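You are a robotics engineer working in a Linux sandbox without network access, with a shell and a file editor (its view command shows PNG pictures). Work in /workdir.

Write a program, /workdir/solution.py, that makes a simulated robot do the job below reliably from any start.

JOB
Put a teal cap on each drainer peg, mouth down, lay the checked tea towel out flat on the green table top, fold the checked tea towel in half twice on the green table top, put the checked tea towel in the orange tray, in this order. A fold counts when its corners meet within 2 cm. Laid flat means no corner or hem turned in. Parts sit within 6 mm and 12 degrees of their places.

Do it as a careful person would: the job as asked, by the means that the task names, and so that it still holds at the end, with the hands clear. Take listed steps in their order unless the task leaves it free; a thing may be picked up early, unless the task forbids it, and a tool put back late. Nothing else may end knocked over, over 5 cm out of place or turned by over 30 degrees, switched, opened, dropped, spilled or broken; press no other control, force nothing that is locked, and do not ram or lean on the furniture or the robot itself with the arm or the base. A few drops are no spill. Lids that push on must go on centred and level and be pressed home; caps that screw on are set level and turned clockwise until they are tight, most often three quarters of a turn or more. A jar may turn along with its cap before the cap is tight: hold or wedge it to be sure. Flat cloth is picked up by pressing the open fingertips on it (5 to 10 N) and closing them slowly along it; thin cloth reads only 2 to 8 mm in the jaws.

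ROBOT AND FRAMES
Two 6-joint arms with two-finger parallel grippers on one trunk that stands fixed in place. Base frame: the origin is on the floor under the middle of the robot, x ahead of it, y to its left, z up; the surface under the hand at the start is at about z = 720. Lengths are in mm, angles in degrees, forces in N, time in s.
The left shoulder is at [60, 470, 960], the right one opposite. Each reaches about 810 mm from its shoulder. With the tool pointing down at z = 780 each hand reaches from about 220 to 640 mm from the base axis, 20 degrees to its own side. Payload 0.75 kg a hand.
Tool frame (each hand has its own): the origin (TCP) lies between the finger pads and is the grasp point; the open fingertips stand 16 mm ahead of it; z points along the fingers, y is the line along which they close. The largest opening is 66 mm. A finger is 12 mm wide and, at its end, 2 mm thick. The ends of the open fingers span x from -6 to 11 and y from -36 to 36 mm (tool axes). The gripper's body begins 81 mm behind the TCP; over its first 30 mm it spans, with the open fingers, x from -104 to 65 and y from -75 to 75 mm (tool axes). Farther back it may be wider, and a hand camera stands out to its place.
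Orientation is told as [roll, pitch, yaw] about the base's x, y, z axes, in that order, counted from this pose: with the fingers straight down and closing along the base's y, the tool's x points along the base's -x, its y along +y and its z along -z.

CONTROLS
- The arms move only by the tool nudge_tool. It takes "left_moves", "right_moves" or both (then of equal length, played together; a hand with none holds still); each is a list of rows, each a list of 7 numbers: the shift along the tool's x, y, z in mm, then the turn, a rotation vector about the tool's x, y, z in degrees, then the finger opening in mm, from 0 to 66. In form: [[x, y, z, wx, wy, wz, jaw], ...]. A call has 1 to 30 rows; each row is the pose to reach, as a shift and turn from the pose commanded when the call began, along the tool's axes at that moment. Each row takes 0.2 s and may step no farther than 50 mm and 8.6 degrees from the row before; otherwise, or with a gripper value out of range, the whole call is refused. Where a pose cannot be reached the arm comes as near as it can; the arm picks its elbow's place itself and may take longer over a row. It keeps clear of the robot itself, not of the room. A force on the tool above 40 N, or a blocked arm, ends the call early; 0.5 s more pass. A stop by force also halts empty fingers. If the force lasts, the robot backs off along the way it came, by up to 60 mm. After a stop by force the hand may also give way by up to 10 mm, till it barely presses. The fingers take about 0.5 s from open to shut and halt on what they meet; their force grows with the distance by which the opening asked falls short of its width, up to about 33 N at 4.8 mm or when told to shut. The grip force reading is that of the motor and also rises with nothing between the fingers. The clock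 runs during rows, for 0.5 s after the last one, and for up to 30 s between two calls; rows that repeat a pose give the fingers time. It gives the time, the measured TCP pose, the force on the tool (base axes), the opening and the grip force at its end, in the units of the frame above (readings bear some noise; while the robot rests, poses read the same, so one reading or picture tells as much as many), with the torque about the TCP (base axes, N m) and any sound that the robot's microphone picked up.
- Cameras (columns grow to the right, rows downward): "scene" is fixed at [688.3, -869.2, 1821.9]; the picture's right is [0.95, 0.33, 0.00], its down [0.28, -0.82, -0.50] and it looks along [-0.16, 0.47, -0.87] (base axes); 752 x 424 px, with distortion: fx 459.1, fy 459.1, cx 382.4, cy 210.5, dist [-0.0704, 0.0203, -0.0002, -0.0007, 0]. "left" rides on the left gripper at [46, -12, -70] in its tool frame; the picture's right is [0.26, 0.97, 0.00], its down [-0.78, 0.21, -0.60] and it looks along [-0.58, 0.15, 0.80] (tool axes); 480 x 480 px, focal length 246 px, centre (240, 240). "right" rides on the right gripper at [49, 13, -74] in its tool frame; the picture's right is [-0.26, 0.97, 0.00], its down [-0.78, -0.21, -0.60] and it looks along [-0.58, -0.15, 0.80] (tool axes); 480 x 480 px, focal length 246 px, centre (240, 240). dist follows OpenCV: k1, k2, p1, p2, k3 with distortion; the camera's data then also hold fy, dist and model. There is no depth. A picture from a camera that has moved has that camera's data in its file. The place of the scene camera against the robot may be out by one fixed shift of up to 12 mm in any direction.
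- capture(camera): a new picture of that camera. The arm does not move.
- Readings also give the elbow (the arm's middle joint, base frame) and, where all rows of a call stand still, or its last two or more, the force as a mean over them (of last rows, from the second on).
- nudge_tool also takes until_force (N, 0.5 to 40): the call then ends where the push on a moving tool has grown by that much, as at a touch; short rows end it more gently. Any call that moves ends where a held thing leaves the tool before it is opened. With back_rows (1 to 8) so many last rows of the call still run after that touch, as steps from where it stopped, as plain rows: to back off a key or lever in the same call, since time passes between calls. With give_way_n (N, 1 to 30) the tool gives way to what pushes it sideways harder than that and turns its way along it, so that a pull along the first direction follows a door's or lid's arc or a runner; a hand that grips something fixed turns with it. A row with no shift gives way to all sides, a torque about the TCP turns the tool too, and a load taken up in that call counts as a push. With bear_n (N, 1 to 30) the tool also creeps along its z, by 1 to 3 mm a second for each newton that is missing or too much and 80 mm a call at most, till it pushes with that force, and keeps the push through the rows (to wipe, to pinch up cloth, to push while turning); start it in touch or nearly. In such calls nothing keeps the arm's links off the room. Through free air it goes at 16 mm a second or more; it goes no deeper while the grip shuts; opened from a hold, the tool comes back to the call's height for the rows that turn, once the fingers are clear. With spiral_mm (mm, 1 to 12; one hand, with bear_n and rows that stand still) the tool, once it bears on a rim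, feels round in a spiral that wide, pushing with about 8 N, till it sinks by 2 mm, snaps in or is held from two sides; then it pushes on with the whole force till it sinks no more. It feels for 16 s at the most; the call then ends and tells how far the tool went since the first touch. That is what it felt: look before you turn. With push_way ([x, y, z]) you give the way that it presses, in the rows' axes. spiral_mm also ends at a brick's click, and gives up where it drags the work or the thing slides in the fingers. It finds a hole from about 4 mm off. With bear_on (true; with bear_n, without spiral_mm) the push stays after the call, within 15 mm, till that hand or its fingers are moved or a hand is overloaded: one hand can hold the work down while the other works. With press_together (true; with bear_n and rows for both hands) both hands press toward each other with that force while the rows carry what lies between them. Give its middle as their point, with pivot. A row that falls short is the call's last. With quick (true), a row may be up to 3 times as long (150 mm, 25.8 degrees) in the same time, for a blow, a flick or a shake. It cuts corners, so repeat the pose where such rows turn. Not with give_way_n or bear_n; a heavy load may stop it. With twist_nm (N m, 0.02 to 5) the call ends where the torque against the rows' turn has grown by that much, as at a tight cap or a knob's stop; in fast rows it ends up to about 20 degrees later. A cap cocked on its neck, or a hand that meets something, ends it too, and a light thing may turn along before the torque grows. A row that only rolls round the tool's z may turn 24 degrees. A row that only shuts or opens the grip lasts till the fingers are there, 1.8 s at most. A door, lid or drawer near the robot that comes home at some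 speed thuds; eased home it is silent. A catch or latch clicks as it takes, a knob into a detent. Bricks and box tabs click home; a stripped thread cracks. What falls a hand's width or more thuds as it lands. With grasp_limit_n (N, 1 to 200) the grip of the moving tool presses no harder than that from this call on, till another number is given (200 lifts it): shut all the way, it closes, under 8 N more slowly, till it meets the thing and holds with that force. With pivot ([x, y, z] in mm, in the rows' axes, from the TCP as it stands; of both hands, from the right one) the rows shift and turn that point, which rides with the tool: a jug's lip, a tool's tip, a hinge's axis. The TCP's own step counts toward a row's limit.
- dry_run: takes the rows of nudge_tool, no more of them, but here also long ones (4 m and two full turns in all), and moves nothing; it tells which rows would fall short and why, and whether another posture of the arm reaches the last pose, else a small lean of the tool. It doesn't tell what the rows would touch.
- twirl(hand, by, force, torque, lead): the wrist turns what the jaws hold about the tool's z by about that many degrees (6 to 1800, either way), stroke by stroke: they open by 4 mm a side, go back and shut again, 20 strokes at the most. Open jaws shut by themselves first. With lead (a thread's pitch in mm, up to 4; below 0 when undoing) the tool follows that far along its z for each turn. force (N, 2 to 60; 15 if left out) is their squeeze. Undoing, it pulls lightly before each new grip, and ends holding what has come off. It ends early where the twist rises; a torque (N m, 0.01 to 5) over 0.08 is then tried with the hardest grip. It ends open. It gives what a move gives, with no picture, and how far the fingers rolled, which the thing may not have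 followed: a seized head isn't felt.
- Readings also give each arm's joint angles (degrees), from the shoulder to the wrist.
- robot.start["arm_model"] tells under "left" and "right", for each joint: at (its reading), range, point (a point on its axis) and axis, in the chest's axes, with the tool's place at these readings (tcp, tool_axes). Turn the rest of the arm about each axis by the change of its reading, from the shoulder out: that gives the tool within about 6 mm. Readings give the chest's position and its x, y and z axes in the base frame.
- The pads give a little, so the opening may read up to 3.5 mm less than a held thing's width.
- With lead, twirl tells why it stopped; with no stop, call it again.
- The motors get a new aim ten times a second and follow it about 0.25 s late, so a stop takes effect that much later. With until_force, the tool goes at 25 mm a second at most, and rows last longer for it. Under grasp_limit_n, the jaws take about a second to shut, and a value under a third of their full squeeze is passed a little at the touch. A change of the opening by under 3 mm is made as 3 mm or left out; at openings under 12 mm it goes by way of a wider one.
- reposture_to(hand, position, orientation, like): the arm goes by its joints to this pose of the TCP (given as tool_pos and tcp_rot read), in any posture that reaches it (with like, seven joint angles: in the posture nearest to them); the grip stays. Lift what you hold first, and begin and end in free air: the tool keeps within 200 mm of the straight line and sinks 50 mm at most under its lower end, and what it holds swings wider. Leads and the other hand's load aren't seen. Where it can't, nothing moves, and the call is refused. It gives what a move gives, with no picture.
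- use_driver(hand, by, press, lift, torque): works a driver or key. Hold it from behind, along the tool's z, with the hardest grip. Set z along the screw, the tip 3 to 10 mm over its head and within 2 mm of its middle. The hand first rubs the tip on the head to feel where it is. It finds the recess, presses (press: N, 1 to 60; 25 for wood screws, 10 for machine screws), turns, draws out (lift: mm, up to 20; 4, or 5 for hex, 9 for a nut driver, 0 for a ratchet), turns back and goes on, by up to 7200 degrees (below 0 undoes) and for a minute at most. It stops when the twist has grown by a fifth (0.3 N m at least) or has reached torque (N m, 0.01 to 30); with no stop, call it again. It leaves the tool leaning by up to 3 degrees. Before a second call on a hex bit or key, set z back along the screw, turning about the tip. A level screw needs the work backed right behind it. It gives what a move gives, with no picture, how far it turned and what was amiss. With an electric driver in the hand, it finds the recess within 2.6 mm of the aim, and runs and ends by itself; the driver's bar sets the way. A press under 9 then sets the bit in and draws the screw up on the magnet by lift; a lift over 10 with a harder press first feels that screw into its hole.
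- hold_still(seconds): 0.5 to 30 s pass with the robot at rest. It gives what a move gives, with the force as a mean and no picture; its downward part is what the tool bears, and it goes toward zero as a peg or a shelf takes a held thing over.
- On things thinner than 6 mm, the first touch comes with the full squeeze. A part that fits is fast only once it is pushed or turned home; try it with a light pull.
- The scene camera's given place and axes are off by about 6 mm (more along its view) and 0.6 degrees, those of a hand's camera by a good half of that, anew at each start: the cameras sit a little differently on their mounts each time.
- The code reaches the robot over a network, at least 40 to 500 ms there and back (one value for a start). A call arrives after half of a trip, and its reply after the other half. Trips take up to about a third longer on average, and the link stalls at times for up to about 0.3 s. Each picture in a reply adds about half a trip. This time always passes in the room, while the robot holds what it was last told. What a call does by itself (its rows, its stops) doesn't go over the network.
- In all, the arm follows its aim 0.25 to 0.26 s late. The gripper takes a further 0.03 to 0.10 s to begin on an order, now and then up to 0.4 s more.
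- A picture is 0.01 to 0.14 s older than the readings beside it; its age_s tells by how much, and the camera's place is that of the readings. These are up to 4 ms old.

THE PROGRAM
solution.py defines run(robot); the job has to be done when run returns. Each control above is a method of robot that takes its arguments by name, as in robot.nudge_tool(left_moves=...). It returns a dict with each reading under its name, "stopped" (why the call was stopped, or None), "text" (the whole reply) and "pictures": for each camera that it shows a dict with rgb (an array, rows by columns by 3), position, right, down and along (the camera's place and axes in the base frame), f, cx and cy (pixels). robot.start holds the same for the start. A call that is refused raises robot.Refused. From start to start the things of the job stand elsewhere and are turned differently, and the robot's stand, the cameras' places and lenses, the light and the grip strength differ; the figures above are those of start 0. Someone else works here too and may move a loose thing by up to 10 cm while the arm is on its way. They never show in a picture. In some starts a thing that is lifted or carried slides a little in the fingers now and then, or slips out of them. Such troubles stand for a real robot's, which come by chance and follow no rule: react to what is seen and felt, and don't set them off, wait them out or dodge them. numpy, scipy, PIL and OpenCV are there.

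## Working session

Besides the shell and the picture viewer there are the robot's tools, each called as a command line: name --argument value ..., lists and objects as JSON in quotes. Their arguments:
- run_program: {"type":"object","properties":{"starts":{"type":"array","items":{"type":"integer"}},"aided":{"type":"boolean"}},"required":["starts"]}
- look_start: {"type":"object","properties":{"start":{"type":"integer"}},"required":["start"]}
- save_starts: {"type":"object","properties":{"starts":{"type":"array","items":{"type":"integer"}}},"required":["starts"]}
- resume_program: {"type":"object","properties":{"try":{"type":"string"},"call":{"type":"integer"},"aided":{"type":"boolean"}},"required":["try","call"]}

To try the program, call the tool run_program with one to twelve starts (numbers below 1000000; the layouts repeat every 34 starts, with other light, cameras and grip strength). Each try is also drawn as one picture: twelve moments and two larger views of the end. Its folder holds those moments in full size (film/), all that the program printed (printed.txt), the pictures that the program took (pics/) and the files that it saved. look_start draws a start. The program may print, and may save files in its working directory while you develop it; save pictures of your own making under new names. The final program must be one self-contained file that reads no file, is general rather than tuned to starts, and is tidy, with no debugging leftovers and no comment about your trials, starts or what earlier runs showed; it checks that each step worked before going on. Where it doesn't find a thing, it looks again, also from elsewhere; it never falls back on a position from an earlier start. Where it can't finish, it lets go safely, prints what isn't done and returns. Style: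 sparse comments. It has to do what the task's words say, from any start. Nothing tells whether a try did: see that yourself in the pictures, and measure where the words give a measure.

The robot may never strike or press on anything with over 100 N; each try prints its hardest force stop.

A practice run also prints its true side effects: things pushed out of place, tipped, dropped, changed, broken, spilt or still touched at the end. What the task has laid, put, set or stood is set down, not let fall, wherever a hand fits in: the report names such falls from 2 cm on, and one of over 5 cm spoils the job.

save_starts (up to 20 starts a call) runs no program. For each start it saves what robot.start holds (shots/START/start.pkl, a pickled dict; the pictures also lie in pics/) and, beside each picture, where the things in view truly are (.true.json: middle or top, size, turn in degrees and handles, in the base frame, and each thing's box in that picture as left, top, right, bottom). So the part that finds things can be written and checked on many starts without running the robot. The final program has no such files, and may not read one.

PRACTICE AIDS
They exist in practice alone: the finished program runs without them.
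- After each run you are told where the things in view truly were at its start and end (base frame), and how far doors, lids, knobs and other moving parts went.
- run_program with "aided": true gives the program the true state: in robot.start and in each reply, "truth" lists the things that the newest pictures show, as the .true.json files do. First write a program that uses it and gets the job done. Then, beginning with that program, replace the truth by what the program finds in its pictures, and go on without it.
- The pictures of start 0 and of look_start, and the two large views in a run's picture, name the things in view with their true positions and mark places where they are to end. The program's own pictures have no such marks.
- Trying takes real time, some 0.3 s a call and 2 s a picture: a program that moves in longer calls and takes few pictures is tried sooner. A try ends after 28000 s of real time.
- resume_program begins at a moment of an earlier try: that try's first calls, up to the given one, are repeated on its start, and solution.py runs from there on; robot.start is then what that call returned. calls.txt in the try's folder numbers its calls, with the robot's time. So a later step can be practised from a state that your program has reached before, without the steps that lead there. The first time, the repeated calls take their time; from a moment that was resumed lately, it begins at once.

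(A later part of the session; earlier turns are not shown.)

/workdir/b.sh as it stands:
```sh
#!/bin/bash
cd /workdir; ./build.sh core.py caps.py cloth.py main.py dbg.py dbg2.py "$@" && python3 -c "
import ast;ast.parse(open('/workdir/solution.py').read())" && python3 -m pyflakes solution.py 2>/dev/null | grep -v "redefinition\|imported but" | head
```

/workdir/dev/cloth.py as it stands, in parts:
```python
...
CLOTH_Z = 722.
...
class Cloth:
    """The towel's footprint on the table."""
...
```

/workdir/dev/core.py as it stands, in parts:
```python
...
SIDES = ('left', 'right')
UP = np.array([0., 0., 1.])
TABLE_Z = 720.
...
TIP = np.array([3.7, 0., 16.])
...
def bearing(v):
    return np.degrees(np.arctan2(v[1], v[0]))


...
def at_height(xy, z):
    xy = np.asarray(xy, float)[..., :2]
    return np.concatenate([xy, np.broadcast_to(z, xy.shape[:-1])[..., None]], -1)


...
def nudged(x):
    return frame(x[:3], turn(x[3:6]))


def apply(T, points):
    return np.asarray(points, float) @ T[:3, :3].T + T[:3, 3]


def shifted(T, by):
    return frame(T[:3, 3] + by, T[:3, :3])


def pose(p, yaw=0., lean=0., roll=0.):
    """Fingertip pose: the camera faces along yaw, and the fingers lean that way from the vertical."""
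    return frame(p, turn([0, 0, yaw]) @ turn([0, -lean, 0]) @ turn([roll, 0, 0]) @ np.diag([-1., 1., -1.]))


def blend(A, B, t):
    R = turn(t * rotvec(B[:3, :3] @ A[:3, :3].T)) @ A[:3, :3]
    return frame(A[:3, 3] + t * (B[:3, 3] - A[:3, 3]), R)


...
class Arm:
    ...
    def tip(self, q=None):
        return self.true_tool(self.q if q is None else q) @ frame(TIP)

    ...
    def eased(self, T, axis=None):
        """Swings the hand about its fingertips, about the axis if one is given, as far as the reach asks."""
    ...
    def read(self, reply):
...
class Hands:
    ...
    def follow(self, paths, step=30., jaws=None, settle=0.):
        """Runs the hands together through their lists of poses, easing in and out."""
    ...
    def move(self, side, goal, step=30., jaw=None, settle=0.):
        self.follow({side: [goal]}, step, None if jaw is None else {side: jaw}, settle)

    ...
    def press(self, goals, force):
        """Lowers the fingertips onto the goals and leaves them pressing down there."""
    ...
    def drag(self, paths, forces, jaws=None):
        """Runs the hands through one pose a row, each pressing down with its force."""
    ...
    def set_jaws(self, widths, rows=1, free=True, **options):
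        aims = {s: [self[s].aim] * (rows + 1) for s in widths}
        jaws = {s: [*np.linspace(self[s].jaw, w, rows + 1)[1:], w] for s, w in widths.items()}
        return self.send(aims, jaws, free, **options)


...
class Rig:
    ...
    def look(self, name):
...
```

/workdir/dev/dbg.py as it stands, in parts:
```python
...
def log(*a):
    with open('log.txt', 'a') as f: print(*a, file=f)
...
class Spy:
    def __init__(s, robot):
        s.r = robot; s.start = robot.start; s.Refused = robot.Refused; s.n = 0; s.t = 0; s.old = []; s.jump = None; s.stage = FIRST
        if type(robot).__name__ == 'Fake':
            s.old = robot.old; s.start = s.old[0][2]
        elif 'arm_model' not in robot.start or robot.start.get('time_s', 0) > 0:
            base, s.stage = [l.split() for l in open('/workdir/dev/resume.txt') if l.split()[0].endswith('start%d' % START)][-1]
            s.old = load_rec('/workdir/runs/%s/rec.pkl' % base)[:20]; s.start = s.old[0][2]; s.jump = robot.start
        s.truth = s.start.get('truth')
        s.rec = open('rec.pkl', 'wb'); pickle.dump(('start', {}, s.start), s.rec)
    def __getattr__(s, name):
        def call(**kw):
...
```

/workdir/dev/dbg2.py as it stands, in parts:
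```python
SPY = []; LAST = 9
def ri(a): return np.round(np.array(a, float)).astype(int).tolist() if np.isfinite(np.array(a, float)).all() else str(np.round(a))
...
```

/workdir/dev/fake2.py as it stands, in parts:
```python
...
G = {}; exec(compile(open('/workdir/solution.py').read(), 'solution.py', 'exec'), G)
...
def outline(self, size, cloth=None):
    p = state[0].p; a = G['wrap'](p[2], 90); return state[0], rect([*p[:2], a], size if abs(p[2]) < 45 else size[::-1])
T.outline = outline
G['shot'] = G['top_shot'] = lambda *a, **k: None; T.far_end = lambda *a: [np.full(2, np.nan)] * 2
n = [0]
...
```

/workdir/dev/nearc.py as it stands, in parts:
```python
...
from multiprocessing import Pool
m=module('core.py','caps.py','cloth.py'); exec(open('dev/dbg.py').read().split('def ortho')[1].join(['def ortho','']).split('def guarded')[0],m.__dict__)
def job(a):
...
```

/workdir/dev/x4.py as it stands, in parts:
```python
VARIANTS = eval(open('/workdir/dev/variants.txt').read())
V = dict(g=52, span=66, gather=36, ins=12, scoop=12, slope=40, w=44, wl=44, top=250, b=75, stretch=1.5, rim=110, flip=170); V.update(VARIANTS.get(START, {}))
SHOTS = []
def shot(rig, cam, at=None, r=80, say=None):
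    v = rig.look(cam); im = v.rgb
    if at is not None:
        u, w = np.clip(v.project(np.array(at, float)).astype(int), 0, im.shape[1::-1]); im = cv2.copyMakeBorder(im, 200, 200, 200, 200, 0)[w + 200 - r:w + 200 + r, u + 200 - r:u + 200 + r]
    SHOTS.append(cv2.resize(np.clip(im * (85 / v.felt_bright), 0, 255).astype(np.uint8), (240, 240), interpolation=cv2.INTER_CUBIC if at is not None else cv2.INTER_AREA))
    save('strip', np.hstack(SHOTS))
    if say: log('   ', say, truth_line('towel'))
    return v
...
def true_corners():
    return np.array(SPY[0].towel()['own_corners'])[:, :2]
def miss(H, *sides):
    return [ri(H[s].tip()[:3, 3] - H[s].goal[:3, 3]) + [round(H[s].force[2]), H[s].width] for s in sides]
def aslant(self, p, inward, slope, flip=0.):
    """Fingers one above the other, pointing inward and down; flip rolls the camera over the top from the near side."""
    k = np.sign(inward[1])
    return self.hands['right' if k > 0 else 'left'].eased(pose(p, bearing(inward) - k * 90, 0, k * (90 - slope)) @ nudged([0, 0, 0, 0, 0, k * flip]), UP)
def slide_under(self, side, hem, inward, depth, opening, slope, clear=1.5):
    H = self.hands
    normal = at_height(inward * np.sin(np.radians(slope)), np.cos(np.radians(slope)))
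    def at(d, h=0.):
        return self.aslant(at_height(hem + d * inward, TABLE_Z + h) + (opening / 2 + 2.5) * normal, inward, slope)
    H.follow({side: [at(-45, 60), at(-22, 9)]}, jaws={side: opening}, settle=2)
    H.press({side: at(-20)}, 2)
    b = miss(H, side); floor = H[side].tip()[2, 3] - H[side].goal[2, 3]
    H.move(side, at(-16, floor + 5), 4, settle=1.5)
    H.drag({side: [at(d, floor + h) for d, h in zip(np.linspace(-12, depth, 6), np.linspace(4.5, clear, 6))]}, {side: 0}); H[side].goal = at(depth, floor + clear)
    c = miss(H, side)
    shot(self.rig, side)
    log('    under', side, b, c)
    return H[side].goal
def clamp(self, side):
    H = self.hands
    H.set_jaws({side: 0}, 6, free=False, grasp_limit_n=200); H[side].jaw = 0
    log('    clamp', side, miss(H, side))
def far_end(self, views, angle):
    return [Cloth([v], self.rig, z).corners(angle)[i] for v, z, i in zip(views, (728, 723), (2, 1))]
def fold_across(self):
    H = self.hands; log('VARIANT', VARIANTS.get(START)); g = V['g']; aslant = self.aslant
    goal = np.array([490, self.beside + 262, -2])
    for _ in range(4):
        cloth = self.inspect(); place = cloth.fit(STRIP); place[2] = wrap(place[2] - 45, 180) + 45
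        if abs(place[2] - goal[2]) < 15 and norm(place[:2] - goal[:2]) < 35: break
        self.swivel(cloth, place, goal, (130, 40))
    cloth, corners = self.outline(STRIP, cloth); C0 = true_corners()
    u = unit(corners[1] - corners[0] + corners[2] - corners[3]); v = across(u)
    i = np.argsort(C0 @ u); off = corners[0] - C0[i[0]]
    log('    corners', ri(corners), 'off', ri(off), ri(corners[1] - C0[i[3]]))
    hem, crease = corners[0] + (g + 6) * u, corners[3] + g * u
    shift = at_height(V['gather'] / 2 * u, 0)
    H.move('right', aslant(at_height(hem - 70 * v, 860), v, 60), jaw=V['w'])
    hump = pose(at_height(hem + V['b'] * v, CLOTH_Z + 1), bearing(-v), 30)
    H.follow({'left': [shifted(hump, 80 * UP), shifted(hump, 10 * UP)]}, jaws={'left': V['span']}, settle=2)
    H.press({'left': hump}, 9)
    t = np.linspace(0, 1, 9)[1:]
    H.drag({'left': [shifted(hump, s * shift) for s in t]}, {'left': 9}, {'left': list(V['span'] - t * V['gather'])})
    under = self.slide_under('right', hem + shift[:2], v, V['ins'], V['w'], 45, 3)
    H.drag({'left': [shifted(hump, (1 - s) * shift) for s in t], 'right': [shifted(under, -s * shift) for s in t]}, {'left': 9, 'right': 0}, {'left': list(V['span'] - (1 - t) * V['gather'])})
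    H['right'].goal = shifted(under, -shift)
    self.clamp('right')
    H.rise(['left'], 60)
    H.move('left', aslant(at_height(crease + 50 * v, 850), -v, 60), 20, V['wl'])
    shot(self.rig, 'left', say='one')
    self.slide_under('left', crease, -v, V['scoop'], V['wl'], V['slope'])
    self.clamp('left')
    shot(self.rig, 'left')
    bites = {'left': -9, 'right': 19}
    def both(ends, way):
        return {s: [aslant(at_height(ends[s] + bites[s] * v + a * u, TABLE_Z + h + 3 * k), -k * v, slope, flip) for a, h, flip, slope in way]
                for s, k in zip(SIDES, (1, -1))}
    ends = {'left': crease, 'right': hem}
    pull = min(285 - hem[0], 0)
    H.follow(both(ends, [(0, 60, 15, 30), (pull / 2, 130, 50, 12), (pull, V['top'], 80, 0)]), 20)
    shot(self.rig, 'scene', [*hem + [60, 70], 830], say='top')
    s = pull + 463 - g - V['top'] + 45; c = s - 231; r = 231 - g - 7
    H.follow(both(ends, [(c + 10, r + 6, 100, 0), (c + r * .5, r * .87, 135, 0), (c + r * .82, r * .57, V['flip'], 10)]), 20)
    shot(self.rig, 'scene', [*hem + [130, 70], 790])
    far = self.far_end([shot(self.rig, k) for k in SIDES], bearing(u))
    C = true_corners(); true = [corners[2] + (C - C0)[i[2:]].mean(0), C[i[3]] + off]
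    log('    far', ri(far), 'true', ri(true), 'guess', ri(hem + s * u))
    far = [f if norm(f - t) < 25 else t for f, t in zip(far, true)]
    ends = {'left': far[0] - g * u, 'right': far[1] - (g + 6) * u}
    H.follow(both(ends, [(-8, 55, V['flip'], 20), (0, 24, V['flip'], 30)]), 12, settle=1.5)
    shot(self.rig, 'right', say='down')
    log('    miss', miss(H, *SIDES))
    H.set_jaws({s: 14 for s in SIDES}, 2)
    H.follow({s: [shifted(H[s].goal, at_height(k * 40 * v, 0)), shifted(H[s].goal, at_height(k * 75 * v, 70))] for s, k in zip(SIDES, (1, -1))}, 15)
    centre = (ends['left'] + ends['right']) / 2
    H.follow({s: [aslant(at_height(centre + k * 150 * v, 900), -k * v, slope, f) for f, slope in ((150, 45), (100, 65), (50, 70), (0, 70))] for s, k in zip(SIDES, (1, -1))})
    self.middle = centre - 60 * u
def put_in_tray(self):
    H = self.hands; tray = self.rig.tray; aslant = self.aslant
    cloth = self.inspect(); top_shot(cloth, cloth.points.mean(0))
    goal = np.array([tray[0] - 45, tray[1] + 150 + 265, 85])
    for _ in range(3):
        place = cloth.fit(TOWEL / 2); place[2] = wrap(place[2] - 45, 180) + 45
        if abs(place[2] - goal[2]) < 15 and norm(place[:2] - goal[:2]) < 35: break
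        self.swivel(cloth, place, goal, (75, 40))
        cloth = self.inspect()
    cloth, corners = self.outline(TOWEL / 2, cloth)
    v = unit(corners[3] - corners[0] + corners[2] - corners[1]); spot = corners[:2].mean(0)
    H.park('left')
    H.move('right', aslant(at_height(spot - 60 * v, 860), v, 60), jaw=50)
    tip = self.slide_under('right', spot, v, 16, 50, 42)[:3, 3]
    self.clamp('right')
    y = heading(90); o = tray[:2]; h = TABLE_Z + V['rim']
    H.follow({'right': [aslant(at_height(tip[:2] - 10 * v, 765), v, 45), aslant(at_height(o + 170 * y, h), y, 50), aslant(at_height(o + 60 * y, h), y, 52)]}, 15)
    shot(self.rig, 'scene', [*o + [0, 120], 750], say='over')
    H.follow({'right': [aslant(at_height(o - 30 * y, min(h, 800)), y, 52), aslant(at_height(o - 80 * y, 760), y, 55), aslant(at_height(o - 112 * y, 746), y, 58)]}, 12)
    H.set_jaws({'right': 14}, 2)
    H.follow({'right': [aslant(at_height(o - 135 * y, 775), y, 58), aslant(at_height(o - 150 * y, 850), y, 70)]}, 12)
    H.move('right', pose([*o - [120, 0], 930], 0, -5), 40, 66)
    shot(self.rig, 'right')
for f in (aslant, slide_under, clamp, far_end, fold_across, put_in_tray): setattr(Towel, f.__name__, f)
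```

View /workdir/v/m.png

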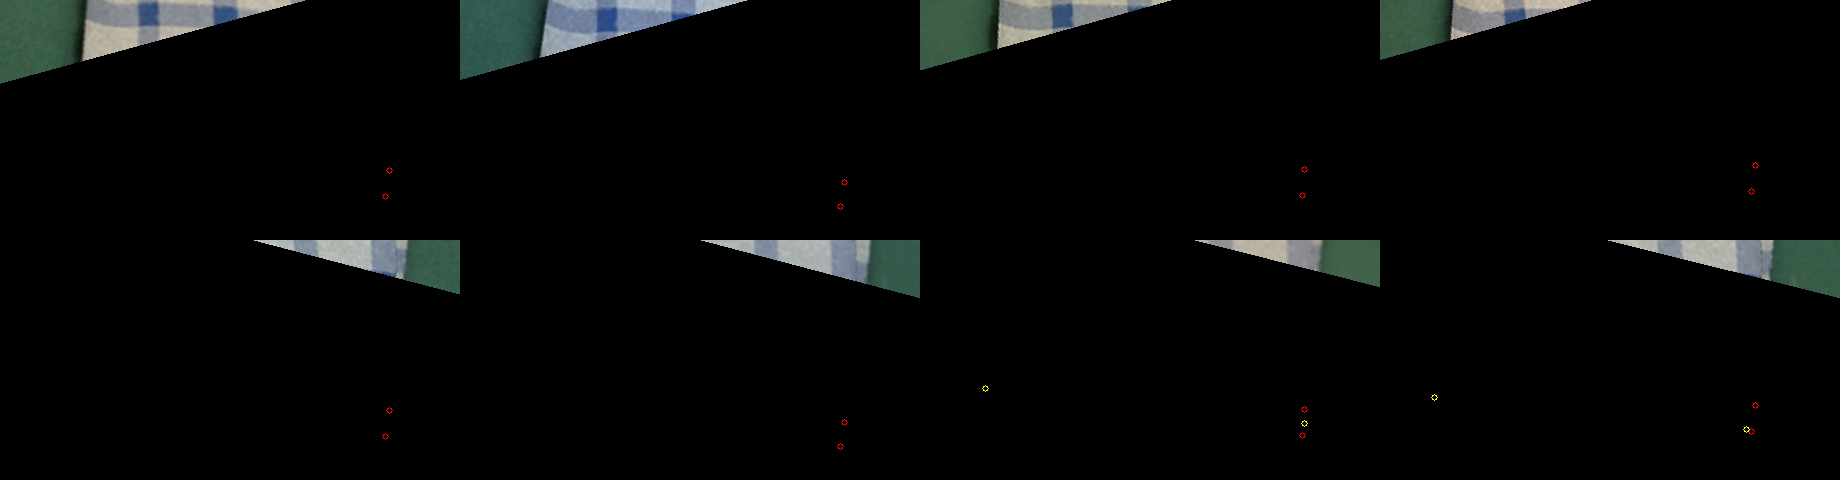

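```bash
cd /workdir && python3 - <<'E'
s=open('dev/x4.py').read()
s=s.replace("V = dict(g=52, span=66, gather=36, ins=12, scoop=12, slope=40, w=44, wl=44, top=250, b=75, stretch=1.5, rim=110, flip=170)","V = dict(g=46, span=60, gather=32, ins=18, scoop=12, slope=40, w=34, wl=44, top=250, b=32, lean=40, force=9, stretch=3, rim=110, flip=178)")
s=s.replace("""    return self.hands['right' if k > 0 else 'left'].eased(pose(p, bearing(inward) - k * 90, 0, k * (90 - slope)) @ nudged([0, 0, 0, 0, 0, k * flip]), UP)
""","""    for slope in np.arange(slope, 90):
        T = pose(p, bearing(inward) - k * 90, 0, k * (90 - slope)) @ nudged([0, 0, 0, 0, 0, k * flip])
        if apply(T, BODY - TIP)[:, 2].min() > TABLE_Z + 12:
            return self.hands['right' if k > 0 else 'left'].eased(T, UP)
BODY = np.array(list(itertools.product((-104, 65), (-75, 75), (-81, -111))))
""")
a=s.index("def slide_under"); b=s.index("def clamp")
s=s[:a]+'''def slide_under(self, side, hem, inward, depth, opening, slope, clear=1.):
    H = self.hands; arm = H[side]
    normal = at_height(inward * np.sin(np.radians(slope)), np.cos(np.radians(slope)))
    def at(d, h=0.):
        return self.aslant(at_height(hem + d * inward, TABLE_Z + h) + (opening / 2 + 2.5) * normal, inward, slope)
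    H.follow({side: [at(-50, 60), at(-30, 9)]}, jaws={side: opening}, settle=2)
    H.press({side: at(-28)}, 2)
    b = miss(H, side); floor = arm.tip()[2, 3] - arm.goal[2, 3]
    H.move(side, at(-28, floor + 9), 4)
    off = np.zeros(3); L = []; last = (-28, 9)
    for stop in ((-14, 4), (-4, clear + 1), (depth / 2, clear), (depth, clear)):
        goal = at(stop[0], floor + stop[1])
        H.drag({side: [shifted(at(d, floor + h), -off) for d, h in np.linspace(last, stop, 4)[1:]]}, {side: 0})
        arm.goal, last = goal, stop
        e = arm.tip()[:3, 3] - goal[:3, 3]; L += miss(H, side)
        off += .7 * (e - (e[:2] @ inward) * at_height(inward, 0))
    shot(self.rig, side)
    log('    under', side, b, [l[:4] for l in L])
    return arm.tip()
'''+s[b:]
s=s.replace("""    i = np.argsort(C0 @ u); off = corners[0] - C0[i[0]]
    log('    corners', ri(corners), 'off', ri(off), ri(corners[1] - C0[i[3]]))
    hem, crease = corners[0] + (g + 6) * u, corners[3] + g * u
""","""    i = np.argsort(C0 @ u); off = self.rig.board[:2] - SPY[0].board
    H.follow({s: [aslant(at_height(p + 55 * u + k * 55 * v, 850), -k * v, 60)] for s, k, p in zip(SIDES, (1, -1), corners[[3, 0]])}, jaws={'left': 66, 'right': 66})
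    views = [self.rig.look(s) for s in SIDES]
    cloth = Cloth(views, self.rig); near = cloth.corners(bearing(u))[[0, 3]]
    hem = self.edge(cloth, near[0] + (g + 6) * u + 40 * v, -v)
    tube = Cloth(views[:1], self.rig, 727); crease = self.edge(tube, near[1] + g * u - 40 * v, v)
    log('    near', ri(near - C0[i[0]] - off), 'hem', ri(hem - near[0]), 'crease', ri(crease - near[1]))
""")
s=s.replace("""    H.move('right', aslant(at_height(hem - 70 * v, 860), v, 60), jaw=V['w'])
    hump = pose(at_height(hem + V['b'] * v, CLOTH_Z + 1), bearing(-v), 30)
""","""    hump = pose(at_height(hem + V['b'] * v, CLOTH_Z + 1), bearing(-v), V['lean'])
    H.follow({'left': [blend(H['left'].tip(), shifted(hump, 110 * UP), .5)], 'right': [aslant(at_height(hem - 70 * v, 830), v, 50)]})
""")
s=s.replace("H.press({'left': hump}, 9)","H.press({'left': hump}, V['force'])").replace("{'left': 9}","{'left': V['force']}").replace("{'left': 9, 'right': 0}","{'left': V['force'], 'right': 0}")
s=s.replace("V['w'], 45, 3)","V['w'], 42)")
s=s.replace("    self.clamp('right')\n    H.rise","    shot(self.rig, 'right')\n    self.clamp('right')\n    H.rise")
s=s.replace("bites = {'left': -9, 'right': 19}","bites = {'left': -10, 'right': 22}")
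a=s.index("    H.follow(both(ends, [(0, 60, 15, 30)"); b=s.index("    centre = (ends")
s=s[:a]+'''    H.follow(both(ends, [(0, 60, 15, 35), (pull / 2, 130, 50, 20), (pull, V['top'], 85, 15)]), 20)
    shot(self.rig, 'scene', [*hem + [60, 70], 830], say='top'); [self.rig.look(k) for k in SIDES]
    s = pull + 463 - g - V['top'] + 45; c = s - 231; r = 231 - g - 7
    H.follow(both(ends, [(c + 10, r + 6, 100, 15), (c + r * .5, r * .87, 115, 25)]), 20)
    far = self.far_end([shot(self.rig, k) for k in SIDES], bearing(u))
    C = true_corners(); true = [corners[2] + (C - C0)[i[2:]].mean(0), C[i[3]] + off]
    log('    far', ri(far), 'true', ri(true), 'guess', ri(hem + s * u))
    far = true
    ends = {'left': far[0] - g * u, 'right': far[1] - (g + 6) * u + (hem - near[0]) @ v * v}
    H.follow(both(ends, [(-40, r * .6, 150, 30)]), 20)
    [self.rig.look(k) for k in SIDES]
    H.follow(both(ends, [(-15, 70, V['flip'], 35), (0, 45, V['flip'], 42), (0, 24, V['flip'], 45)]), 12, settle=1.5)
    shot(self.rig, 'right', say='down'); self.rig.look('left')
    log('    miss', miss(H, *SIDES))
    H.set_jaws({s: 14 for s in SIDES}, 2)
    H.follow({s: [shifted(H[s].goal, at_height(k * 35 * v, 0)), shifted(H[s].goal, at_height(k * 60 * v, 70))] for s, k in zip(SIDES, (1, -1))}, 15)
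'''+s[b:]
s=s.replace("def far_end(","""def edge(self, cloth, start, way):
    line = start + np.arange(0, 80, .5)[:, None] * way
    return line[np.argmax(cloth.plan.at(cloth.mask * 1., line) < .5)]
def far_end(""").replace("(aslant, slide_under,","(edge, aslant, slide_under,")
open('dev/x5.py','w').write(s)
p='dev/dbg.py'; s=open(p).read()
s=s.replace("        s.truth = s.start.get('truth')\n","        s.truth = s.start.get('truth')\n        s.board = next((np.array(t['centre'][:2]) for t in s.truth or [] if t['name'] == 'draining board'), None)\n")
open(p,'w').write(s)
p='dev/fake2.py'; s=open(p).read()
s=s.replace("G['shot'] =","""class CC:
    def __init__(s, *a): pass
    def corners(s, a): return outline(0, G['STRIP'])[1]
G['Cloth'] = CC; T.edge = lambda s, c, p, w: p + 40 * w; rig.look = lambda k: None
G['shot'] =""")
open(p,'w').write(s)
E
cat > dev/variants.txt <<'E'
{1:dict(), 2:dict(b=25,ins=14,rim=58), 3:dict(force=14,rim=170), 6:dict(b=40,lean=30,w=40), 8:dict(g=40,span=50,gather=26,rim=58),
 10:dict(gather=40,w=40), 11:dict(g=40,span=50,gather=26,force=14,b=25,ins=14,rim=170), 15:dict(g=52,span=66,gather=36,ins=22)}
E
./b.sh x5.py;  for a in "027_start15 8" "027_start6 0" "027_start6 14"; do python3 dev/fake2.py $a; done
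```

```text
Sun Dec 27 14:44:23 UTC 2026
near 213 beside -200
t 108.69999999999995
t 164.59999999999997
left [   9.   -8.   46.    1.   25. -130.] [ 49.  65. 143. 115.  88. 147.]
right [ -15.   16.   46.  -10.   29. -106.] [ 58.  66. 123. 136.  91. 168.]
near 258 beside -249
t 102.79999999999997
t 158.4
left [ 11.  -8.  46.  -3.  26. -90.] [ 55.  66. 130.  99.  92. 160.]
right [ -17.   13.   45.  -11.   19. -115.] [ 57.  67. 129. 143.  90. 153.]
near 258 beside -249
fast joint left [ 45.  12. 126.  51.  27.   3.] [ 43.  14. 128.  72.  26. -19.]
t 102.79999999999997
t 157.8
left [ 11.  -8.  46.  -3.  22. -75.] [ 59.  66. 139. 133.  92. 152.]
right [ -17.   12.   46.  -11.   35. -115.] [ 57.  67. 130. 114.  90. 163.]
```

run_program --starts '[1,2,3,6,8,10,11,15]' --aided true

```text
start 1: the program ran to its end; ended at 282 s after 143 calls; force stops 0; side effects: tea towel is still touched; picture: runs/030_start1/film.png
truly, at the start (base frame, mm): teal bottle cap middle [285.0, -468.0, 734.0], turned -90.0 degrees; teal bottle cap middle [275.0, -409.0, 734.0], turned -40.0 degrees; teal bottle cap middle [285.0, -350.0, 734.0], turned 10.0 degrees; teal bottle cap middle [275.0, -291.0, 734.0], turned 60.0 degrees; teal bottle cap middle [285.0, -232.0, 734.0], turned 110.0 degrees; checked tea towel middle [418.0, 239.0, 720.0], its own corners [[165.0, 168.0, 673.0], [573.0, 13.0, 722.0], [690.0, 307.0, 721.0], [254.0, 462.0, 721.0]], 100% lying open; orange tray top [563.0, -350.0, 724.0], turned 0.0 degrees; cap drainer middle [370.0, -350.0, 746.0], turned 0.0 degrees; draining board middle [328.0, -350.0, 724.0], turned 0.0 degrees; orange tray middle [563.0, -350.0, 735.0], turned 0.0 degrees; folded yellow t-shirt middle [421.0,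 -638.0, 751.0], turned -89.0 degrees; folded yellow t-shirt middle [419.0, -635.0, 730.0], turned -91.0 degrees
truly, at the end (base frame, mm): teal bottle cap middle [285.0, -468.0, 734.0], turned -90.0 degrees; teal bottle cap middle [275.0, -409.0, 734.0], turned -40.0 degrees; teal bottle cap middle [285.0, -350.0, 734.0], turned 10.0 degrees; teal bottle cap middle [275.0, -291.0, 734.0], turned 60.0 degrees; teal bottle cap middle [285.0, -232.0, 734.0], turned 110.0 degrees; checked tea towel middle [418.0, 98.0, 749.0], its own corners [[476.0, 18.0, 850.0], [525.0, 9.0, 723.0], [539.0, 10.0, 721.0], [361.0, 159.0, 763.0]], 26% lying open; green table top top [498.0, -150.0, 720.0], turned -90.0 degrees; orange tray top [563.0, -350.0, 724.0], turned 0.0 degrees; cap drainer middle [370.0, -350.0, 746.0], turned 0.0 degrees; draining board middle [328.0, -350.0, 724.0], turned 0.0 degrees; orange tray middle [563.0, -350.0, 735.0], turned 0.0 degrees

start 2: the program ran to its end; ended at 299 s after 174 calls; force stops 0; side effects: none; picture: runs/030_start2/film.png
truly, at the start (base frame, mm): teal bottle cap middle [285.0, -468.0, 734.0], turned -90.0 degrees; teal bottle cap middle [275.0, -409.0, 734.0], turned -40.0 degrees; teal bottle cap middle [285.0, -350.0, 734.0], turned 10.0 degrees; teal bottle cap middle [275.0, -291.0, 734.0], turned 60.0 degrees; teal bottle cap middle [285.0, -232.0, 734.0], turned 110.0 degrees; checked tea towel middle [403.0, 267.0, 720.0], its own corners [[173.0, 186.0, 658.0], [566.0, 47.0, 722.0], [672.0, 346.0, 721.0], [231.0, 474.0, 698.0]], 100% lying open; green table top top [498.0, -150.0, 720.0], turned -90.0 degrees; orange tray top [563.0, -350.0, 724.0], turned 0.0 degrees; cap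 drainer middle [370.0, -350.0, 746.0], turned 0.0 degrees; draining board middle [328.0, -350.0, 724.0], turned 0.0 degrees; orange tray middle [563.0, -350.0, 735.0], turned 0.0 degrees; folded yellow t-shirt middle [421.0, -638.0, 751.0], turned -89.0 degrees; folded yellow t-shirt middle [419.0, -635.0, 730.0], turned -91.0 degrees
truly, at the end (base frame, mm): teal bottle cap middle [285.0, -468.0, 734.0], turned -90.0 degrees; teal bottle cap middle [275.0, -409.0, 734.0], turned -40.0 degrees; teal bottle cap middle [285.0, -350.0, 734.0], turned 10.0 degrees; teal bottle cap middle [275.0, -291.0, 734.0], turned 60.0 degrees; teal bottle cap middle [285.0, -232.0, 734.0], turned 110.0 degrees; checked tea towel middle [546.0, -367.0, 729.0], its own corners [[621.0, -238.0, 729.0], [630.0, -256.0, 728.0], [628.0, -240.0, 725.0], [453.0, -426.0, 735.0]], 29% lying open; green table top top [498.0, -150.0, 720.0], turned -90.0 degrees; orange tray top [563.0, -350.0, 724.0], turned 0.0 degrees; cap drainer middle [370.0, -350.0, 746.0], turned 0.0 degrees; draining board middle [328.0, -350.0, 724.0], turned 0.0 degrees; folded yellow t-shirt middle [421.0, -638.0, 751.0], turned -89.0 degrees; folded yellow t-shirt middle [419.0, -635.0, 730.0], turned -91.0 degrees; orange tray middle [563.0, -350.0, 735.0], turned 0.0 degrees

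start 3: the program ran to its end; ended at 298 s after 147 calls; force stops 0; side effects: tea towel is still touched; picture: runs/030_start3/film.png
truly, at the start (base frame, mm): teal bottle cap middle [285.0, -468.0, 734.0], turned -90.0 degrees; teal bottle cap middle [275.0, -409.0, 734.0], turned -40.0 degrees; teal bottle cap middle [285.0, -350.0, 734.0], turned 10.0 degrees; teal bottle cap middle [275.0, -291.0, 734.0], turned 60.0 degrees; teal bottle cap middle [285.0, -232.0, 734.0], turned 110.0 degrees; checked tea towel middle [449.0, 200.0, 721.0], its own corners [[204.0, 46.0, 721.0], [667.0, 34.0, 722.0], [687.0, 349.0, 721.0], [224.0, 362.0, 721.0]], 100% lying open; green table top top [498.0, -150.0, 720.0], turned -90.0 degrees; orange tray top [563.0, -350.0, 724.0], turned 0.0 degrees; cap drainer middle [370.0, -350.0, 746.0], turned 0.0 degrees; draining board middle [328.0, -350.0, 724.0], turned 0.0 degrees; orange tray middle [563.0, -350.0, 735.0], turned 0.0 degrees; folded yellow t-shirt middle [421.0, -638.0, 751.0], turned -89.0 degrees; folded yellow t-shirt middle [419.0, -635.0, 730.0], turned -91.0 degrees
truly, at the end (base frame, mm): teal bottle cap middle [285.0, -468.0, 734.0], turned -90.0 degrees; teal bottle cap middle [275.0, -409.0, 734.0], turned -40.0 degrees; teal bottle cap middle [285.0, -350.0, 734.0], turned 10.0 degrees; teal bottle cap middle [275.0, -291.0, 734.0], turned 60.0 degrees; teal bottle cap middle [285.0, -232.0, 734.0], turned 110.0 degrees; checked tea towel middle [412.0, 87.0, 747.0], its own corners [[453.0, -3.0, 861.0], [513.0, -9.0, 723.0], [527.0, -9.0, 721.0], [377.0, 181.0, 767.0]], 26% lying open; green table top top [498.0, -150.0, 720.0], turned -90.0 degrees; orange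 tray top [563.0, -350.0, 724.0], turned 0.0 degrees; cap drainer middle [370.0, -350.0, 746.0], turned 0.0 degrees; draining board middle [328.0, -350.0, 724.0], turned 0.0 degrees; orange tray middle [563.0, -350.0, 735.0], turned 0.0 degrees

start 6: the program ran to its end; ended at 188 s after 99 calls; force stops 0; side effects: none; picture: runs/030_start6/film.png
truly, at the start (base frame, mm): teal bottle cap middle [335.0, -518.0, 734.0], turned -90.0 degrees; teal bottle cap middle [325.0, -459.0, 734.0], turned -40.0 degrees; teal bottle cap middle [335.0, -400.0, 734.0], turned 10.0 degrees; teal bottle cap middle [325.0, -341.0, 734.0], turned 60.0 degrees; teal bottle cap middle [335.0, -282.0, 734.0], turned 110.0 degrees; checked tea towel middle [449.0, 215.0, 719.0], its own corners [[224.0, 144.0, 651.0], [604.0, -11.0, 722.0], [721.0, 284.0, 721.0], [285.0, 425.0, 694.0]], 100% lying open; orange tray top [613.0, -400.0, 724.0], turned 0.0 degrees; cap drainer middle [420.0, -400.0, 746.0], turned 0.0 degrees; draining board middle [378.0, -400.0, 724.0], turned 0.0 degrees; folded yellow t-shirt middle [471.0, -688.0, 751.0], turned -89.0 degrees; folded yellow t-shirt middle [469.0, -685.0, 730.0], turned -91.0 degrees; orange tray middle [613.0, -400.0, 735.0], turned 0.0 degrees
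truly, at the end (base frame, mm): teal bottle cap middle [335.0, -518.0, 734.0], turned -90.0 degrees; teal bottle cap middle [325.0, -459.0, 734.0], turned -40.0 degrees; teal bottle cap middle [335.0, -400.0, 734.0], turned 10.0 degrees; teal bottle cap middle [325.0, -341.0, 734.0], turned 60.0 degrees; teal bottle cap middle [335.0, -282.0, 734.0], turned 110.0 degrees; checked tea towel middle [495.0, 9.0, 722.0], its own corners [[252.0, -54.0, 721.0], [710.0, -69.0, 723.0], [724.0, -69.0, 721.0], [264.0, -56.0, 721.0]], 51% lying open; green table top top [548.0, -200.0, 720.0], turned -90.0 degrees; orange tray top [613.0, -400.0, 724.0], turned 0.0 degrees; draining board middle [378.0, -400.0, 724.0], turned 0.0 degrees; cap drainer middle [420.0, -400.0, 746.0], turned 0.0 degrees; orange tray middle [613.0, -400.0, 735.0], turned 0.0 degrees

start 8: the program ran to its end; ended at 242 s after 120 calls; force stops 0; side effects: tea towel is still touched; picture: runs/030_start8/film.png
truly, at the start (base frame, mm): teal bottle cap middle [285.0, -468.0, 734.0], turned -90.0 degrees; teal bottle cap middle [275.0, -409.0, 734.0], turned -40.0 degrees; teal bottle cap middle [285.0, -350.0, 734.0], turned 10.0 degrees; teal bottle cap middle [275.0, -291.0, 734.0], turned 60.0 degrees; teal bottle cap middle [285.0, -232.0, 734.0], turned 110.0 degrees; checked tea towel middle [459.0, 216.0, 721.0], its own corners [[205.0, 77.0, 721.0], [666.0, 37.0, 722.0], [705.0, 351.0, 721.0], [244.0, 391.0, 721.0]], 100% lying open; green table top top [498.0, -150.0, 720.0], turned -90.0 degrees; orange tray top [563.0, -350.0, 724.0], turned 0.0 degrees; cap drainer middle [370.0, -350.0, 746.0], turned 0.0 degrees; draining board middle [328.0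, -350.0, 724.0], turned 0.0 degrees; orange tray middle [563.0, -350.0, 735.0], turned 0.0 degrees; folded yellow t-shirt middle [421.0, -638.0, 751.0], turned -89.0 degrees; folded yellow t-shirt middle [419.0, -635.0, 730.0], turned -91.0 degrees
truly, at the end (base frame, mm): teal bottle cap middle [285.0, -468.0, 734.0], turned -90.0 degrees; teal bottle cap middle [275.0, -409.0, 734.0], turned -40.0 degrees; teal bottle cap middle [285.0, -350.0, 734.0], turned 10.0 degrees; teal bottle cap middle [275.0, -291.0, 734.0], turned 60.0 degrees; teal bottle cap middle [285.0, -232.0, 734.0], turned 110.0 degrees; checked tea towel middle [417.0, 98.0, 754.0], its own corners [[466.0, 42.0, 868.0], [518.0, 20.0, 723.0], [533.0, 20.0, 721.0], [447.0, 49.0, 853.0]], 25% lying open; green table top top [498.0, -150.0, 720.0], turned -90.0 degrees; orange tray top [563.0, -350.0, 724.0], turned 0.0 degrees; cap drainer middle [370.0, -350.0, 746.0], turned 0.0 degrees; orange tray middle [563.0, -350.0, 735.0], turned 0.0 degrees; draining board middle [328.0, -350.0, 724.0], turned 0.0 degrees

start 10: the program ran to its end; ended at 159 s after 93 calls; force stops 0; side effects: none; picture: runs/030_start10/film.png
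truly, at the start (base frame, mm): teal bottle cap middle [335.0, -518.0, 734.0], turned -90.0 degrees; teal bottle cap middle [325.0, -459.0, 734.0], turned -40.0 degrees; teal bottle cap middle [335.0, -400.0, 734.0], turned 10.0 degrees; teal bottle cap middle [325.0, -341.0, 734.0], turned 60.0 degrees; teal bottle cap middle [335.0, -282.0, 734.0], turned 110.0 degrees; checked tea towel middle [441.0, 204.0, 719.0], its own corners [[227.0, 19.0, 700.0], [678.0, 68.0, 722.0], [656.0, 384.0, 721.0], [234.0, 333.0, 673.0]], 100% lying open; green table top top [548.0, -200.0, 720.0], turned -90.0 degrees; orange tray top [613.0, -400.0, 724.0], turned 0.0 degrees; cap drainer middle [420.0, -400.0, 746.0], turned 0.0 degrees; draining board middle [378.0, -400.0, 724.0], turned 0.0 degrees; folded yellow t-shirt middle [471.0, -688.0, 751.0], turned -89.0 degrees; orange tray middle [613.0, -400.0, 735.0], turned 0.0 degrees; folded yellow t-shirt middle [469.0, -685.0, 730.0], turned -91.0 degrees
truly, at the end (base frame, mm): teal bottle cap middle [335.0, -518.0, 734.0], turned -90.0 degrees; teal bottle cap middle [325.0, -459.0, 734.0], turned -40.0 degrees; teal bottle cap middle [335.0, -400.0, 734.0], turned 10.0 degrees; teal bottle cap middle [325.0, -341.0, 734.0], turned 60.0 degrees; teal bottle cap middle [335.0, -282.0, 734.0], turned 110.0 degrees; checked tea towel middle [494.0, 8.0, 722.0], its own corners [[251.0, -57.0, 721.0], [708.0, -70.0, 723.0], [721.0, -69.0, 721.0], [263.0, -59.0, 721.0]], 51% lying open; green table top top [548.0, -200.0, 720.0], turned -90.0 degrees; orange tray top [613.0, -400.0, 724.0], turned 0.0 degrees; draining board middle [378.0, -400.0, 724.0], turned 0.0 degrees; cap drainer middle [420.0, -400.0, 746.0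], turned 0.0 degrees; orange tray middle [613.0, -400.0, 735.0], turned 0.0 degrees

start 11: the program ran to its end; ended at 193 s after 87 calls; force stops 0; side effects: none; picture: runs/030_start11/film.png
truly, at the start (base frame, mm): teal bottle cap middle [335.0, -518.0, 734.0], turned -90.0 degrees; teal bottle cap middle [325.0, -459.0, 734.0], turned -40.0 degrees; teal bottle cap middle [335.0, -400.0, 734.0], turned 10.0 degrees; teal bottle cap middle [325.0, -341.0, 734.0], turned 60.0 degrees; teal bottle cap middle [335.0, -282.0, 734.0], turned 110.0 degrees; checked tea towel middle [497.0, 168.0, 721.0], its own corners [[245.0, 26.0, 721.0], [706.0, -8.0, 722.0], [741.0, 306.0, 721.0], [280.0, 340.0, 721.0]], 100% lying open; green table top top [548.0, -200.0, 720.0], turned -90.0 degrees; orange tray top [613.0, -400.0, 724.0], turned 0.0 degrees; draining board middle [378.0, -400.0, 724.0], turned 0.0 degrees; cap drainer middle [420.0, -400.0, 746.0], turned 0.0 degrees; folded yellow t-shirt middle [471.0, -688.0, 751.0], turned -89.0 degrees
truly, at the end (base frame, mm): teal bottle cap middle [335.0, -518.0, 734.0], turned -90.0 degrees; teal bottle cap middle [325.0, -459.0, 734.0], turned -40.0 degrees; teal bottle cap middle [335.0, -400.0, 734.0], turned 10.0 degrees; teal bottle cap middle [325.0, -341.0, 734.0], turned 60.0 degrees; teal bottle cap middle [335.0, -282.0, 734.0], turned 110.0 degrees; checked tea towel middle [496.0, 11.0, 722.0], its own corners [[255.0, -58.0, 722.0], [713.0, -64.0, 723.0], [727.0, -63.0, 721.0], [266.0, -58.0, 721.0]], 51% lying open; green table top top [548.0, -200.0, 720.0], turned -90.0 degrees; orange tray top [613.0, -400.0, 724.0], turned 0.0 degrees; draining board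 middle [378.0, -400.0, 724.0], turned 0.0 degrees; cap drainer middle [420.0, -400.0, 746.0], turned 0.0 degrees; orange tray middle [613.0, -400.0, 735.0], turned 0.0 degrees

start 15: the program ran to its end; ended at 353 s after 177 calls; force stops 0; side effects: none; picture: runs/030_start15/film.png
truly, at the start (base frame, mm): teal bottle cap middle [285.0, -468.0, 734.0], turned -90.0 degrees; teal bottle cap middle [275.0, -409.0, 734.0], turned -40.0 degrees; teal bottle cap middle [285.0, -350.0, 734.0], turned 10.0 degrees; teal bottle cap middle [275.0, -291.0, 734.0], turned 60.0 degrees; teal bottle cap middle [285.0, -232.0, 734.0], turned 110.0 degrees; checked tea towel middle [468.0, 193.0, 721.0], its own corners [[240.0, 15.0, 721.0], [701.0, 50.0, 722.0], [689.0, 366.0, 721.0], [228.0, 331.0, 721.0]], 100% lying open; green table top top [498.0, -150.0, 720.0], turned -90.0 degrees; orange tray top [563.0, -350.0, 724.0], turned 0.0 degrees; cap drainer middle [370.0, -350.0, 746.0], turned 0.0 degrees; draining board middle [328.0, -350.0, 724.0], turned 0.0 degrees; folded yellow t-shirt middle [421.0, -638.0, 751.0], turned -89.0 degrees; folded yellow t-shirt middle [419.0, -635.0, 730.0], turned -91.0 degrees; orange tray middle [563.0, -350.0, 735.0], turned 0.0 degrees
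truly, at the end (base frame, mm): teal bottle cap middle [285.0, -468.0, 734.0], turned -90.0 degrees; teal bottle cap middle [275.0, -409.0, 734.0], turned -40.0 degrees; teal bottle cap middle [285.0, -350.0, 734.0], turned 10.0 degrees; teal bottle cap middle [275.0, -291.0, 734.0], turned 60.0 degrees; teal bottle cap middle [285.0, -232.0, 734.0], turned 110.0 degrees; checked tea towel middle [555.0, -359.0, 730.0], its own corners [[652.0, -235.0, 725.0], [620.0, -251.0, 727.0], [619.0, -235.0, 725.0], [554.0, -400.0, 729.0]], 28% lying open; orange tray top [563.0, -350.0, 724.0], turned 0.0 degrees; cap drainer middle [370.0, -350.0, 746.0], turned 0.0 degrees; draining board middle [328.0, -350.0, 724.0], turned 0.0 degrees; folded yellow t-shirt middle [421.0, -638.0, 751.0], turned -89.0 degrees; folded yellow t-shirt middle [419.0, -635.0, 730.0], turned -91.0 degrees; orange tray middle [563.0, -350.0, 735.0], turned 0.0 degrees; door lever middle [139.0, 772.0, 1021.0], turned to -0.0 degrees (shut 0.0, open 40.0)
truly, parts that move: door lever turns from 0 (shut) to 40 (open) degrees: -0 at the start, -0 to -0 on the way, -0 at the end
```

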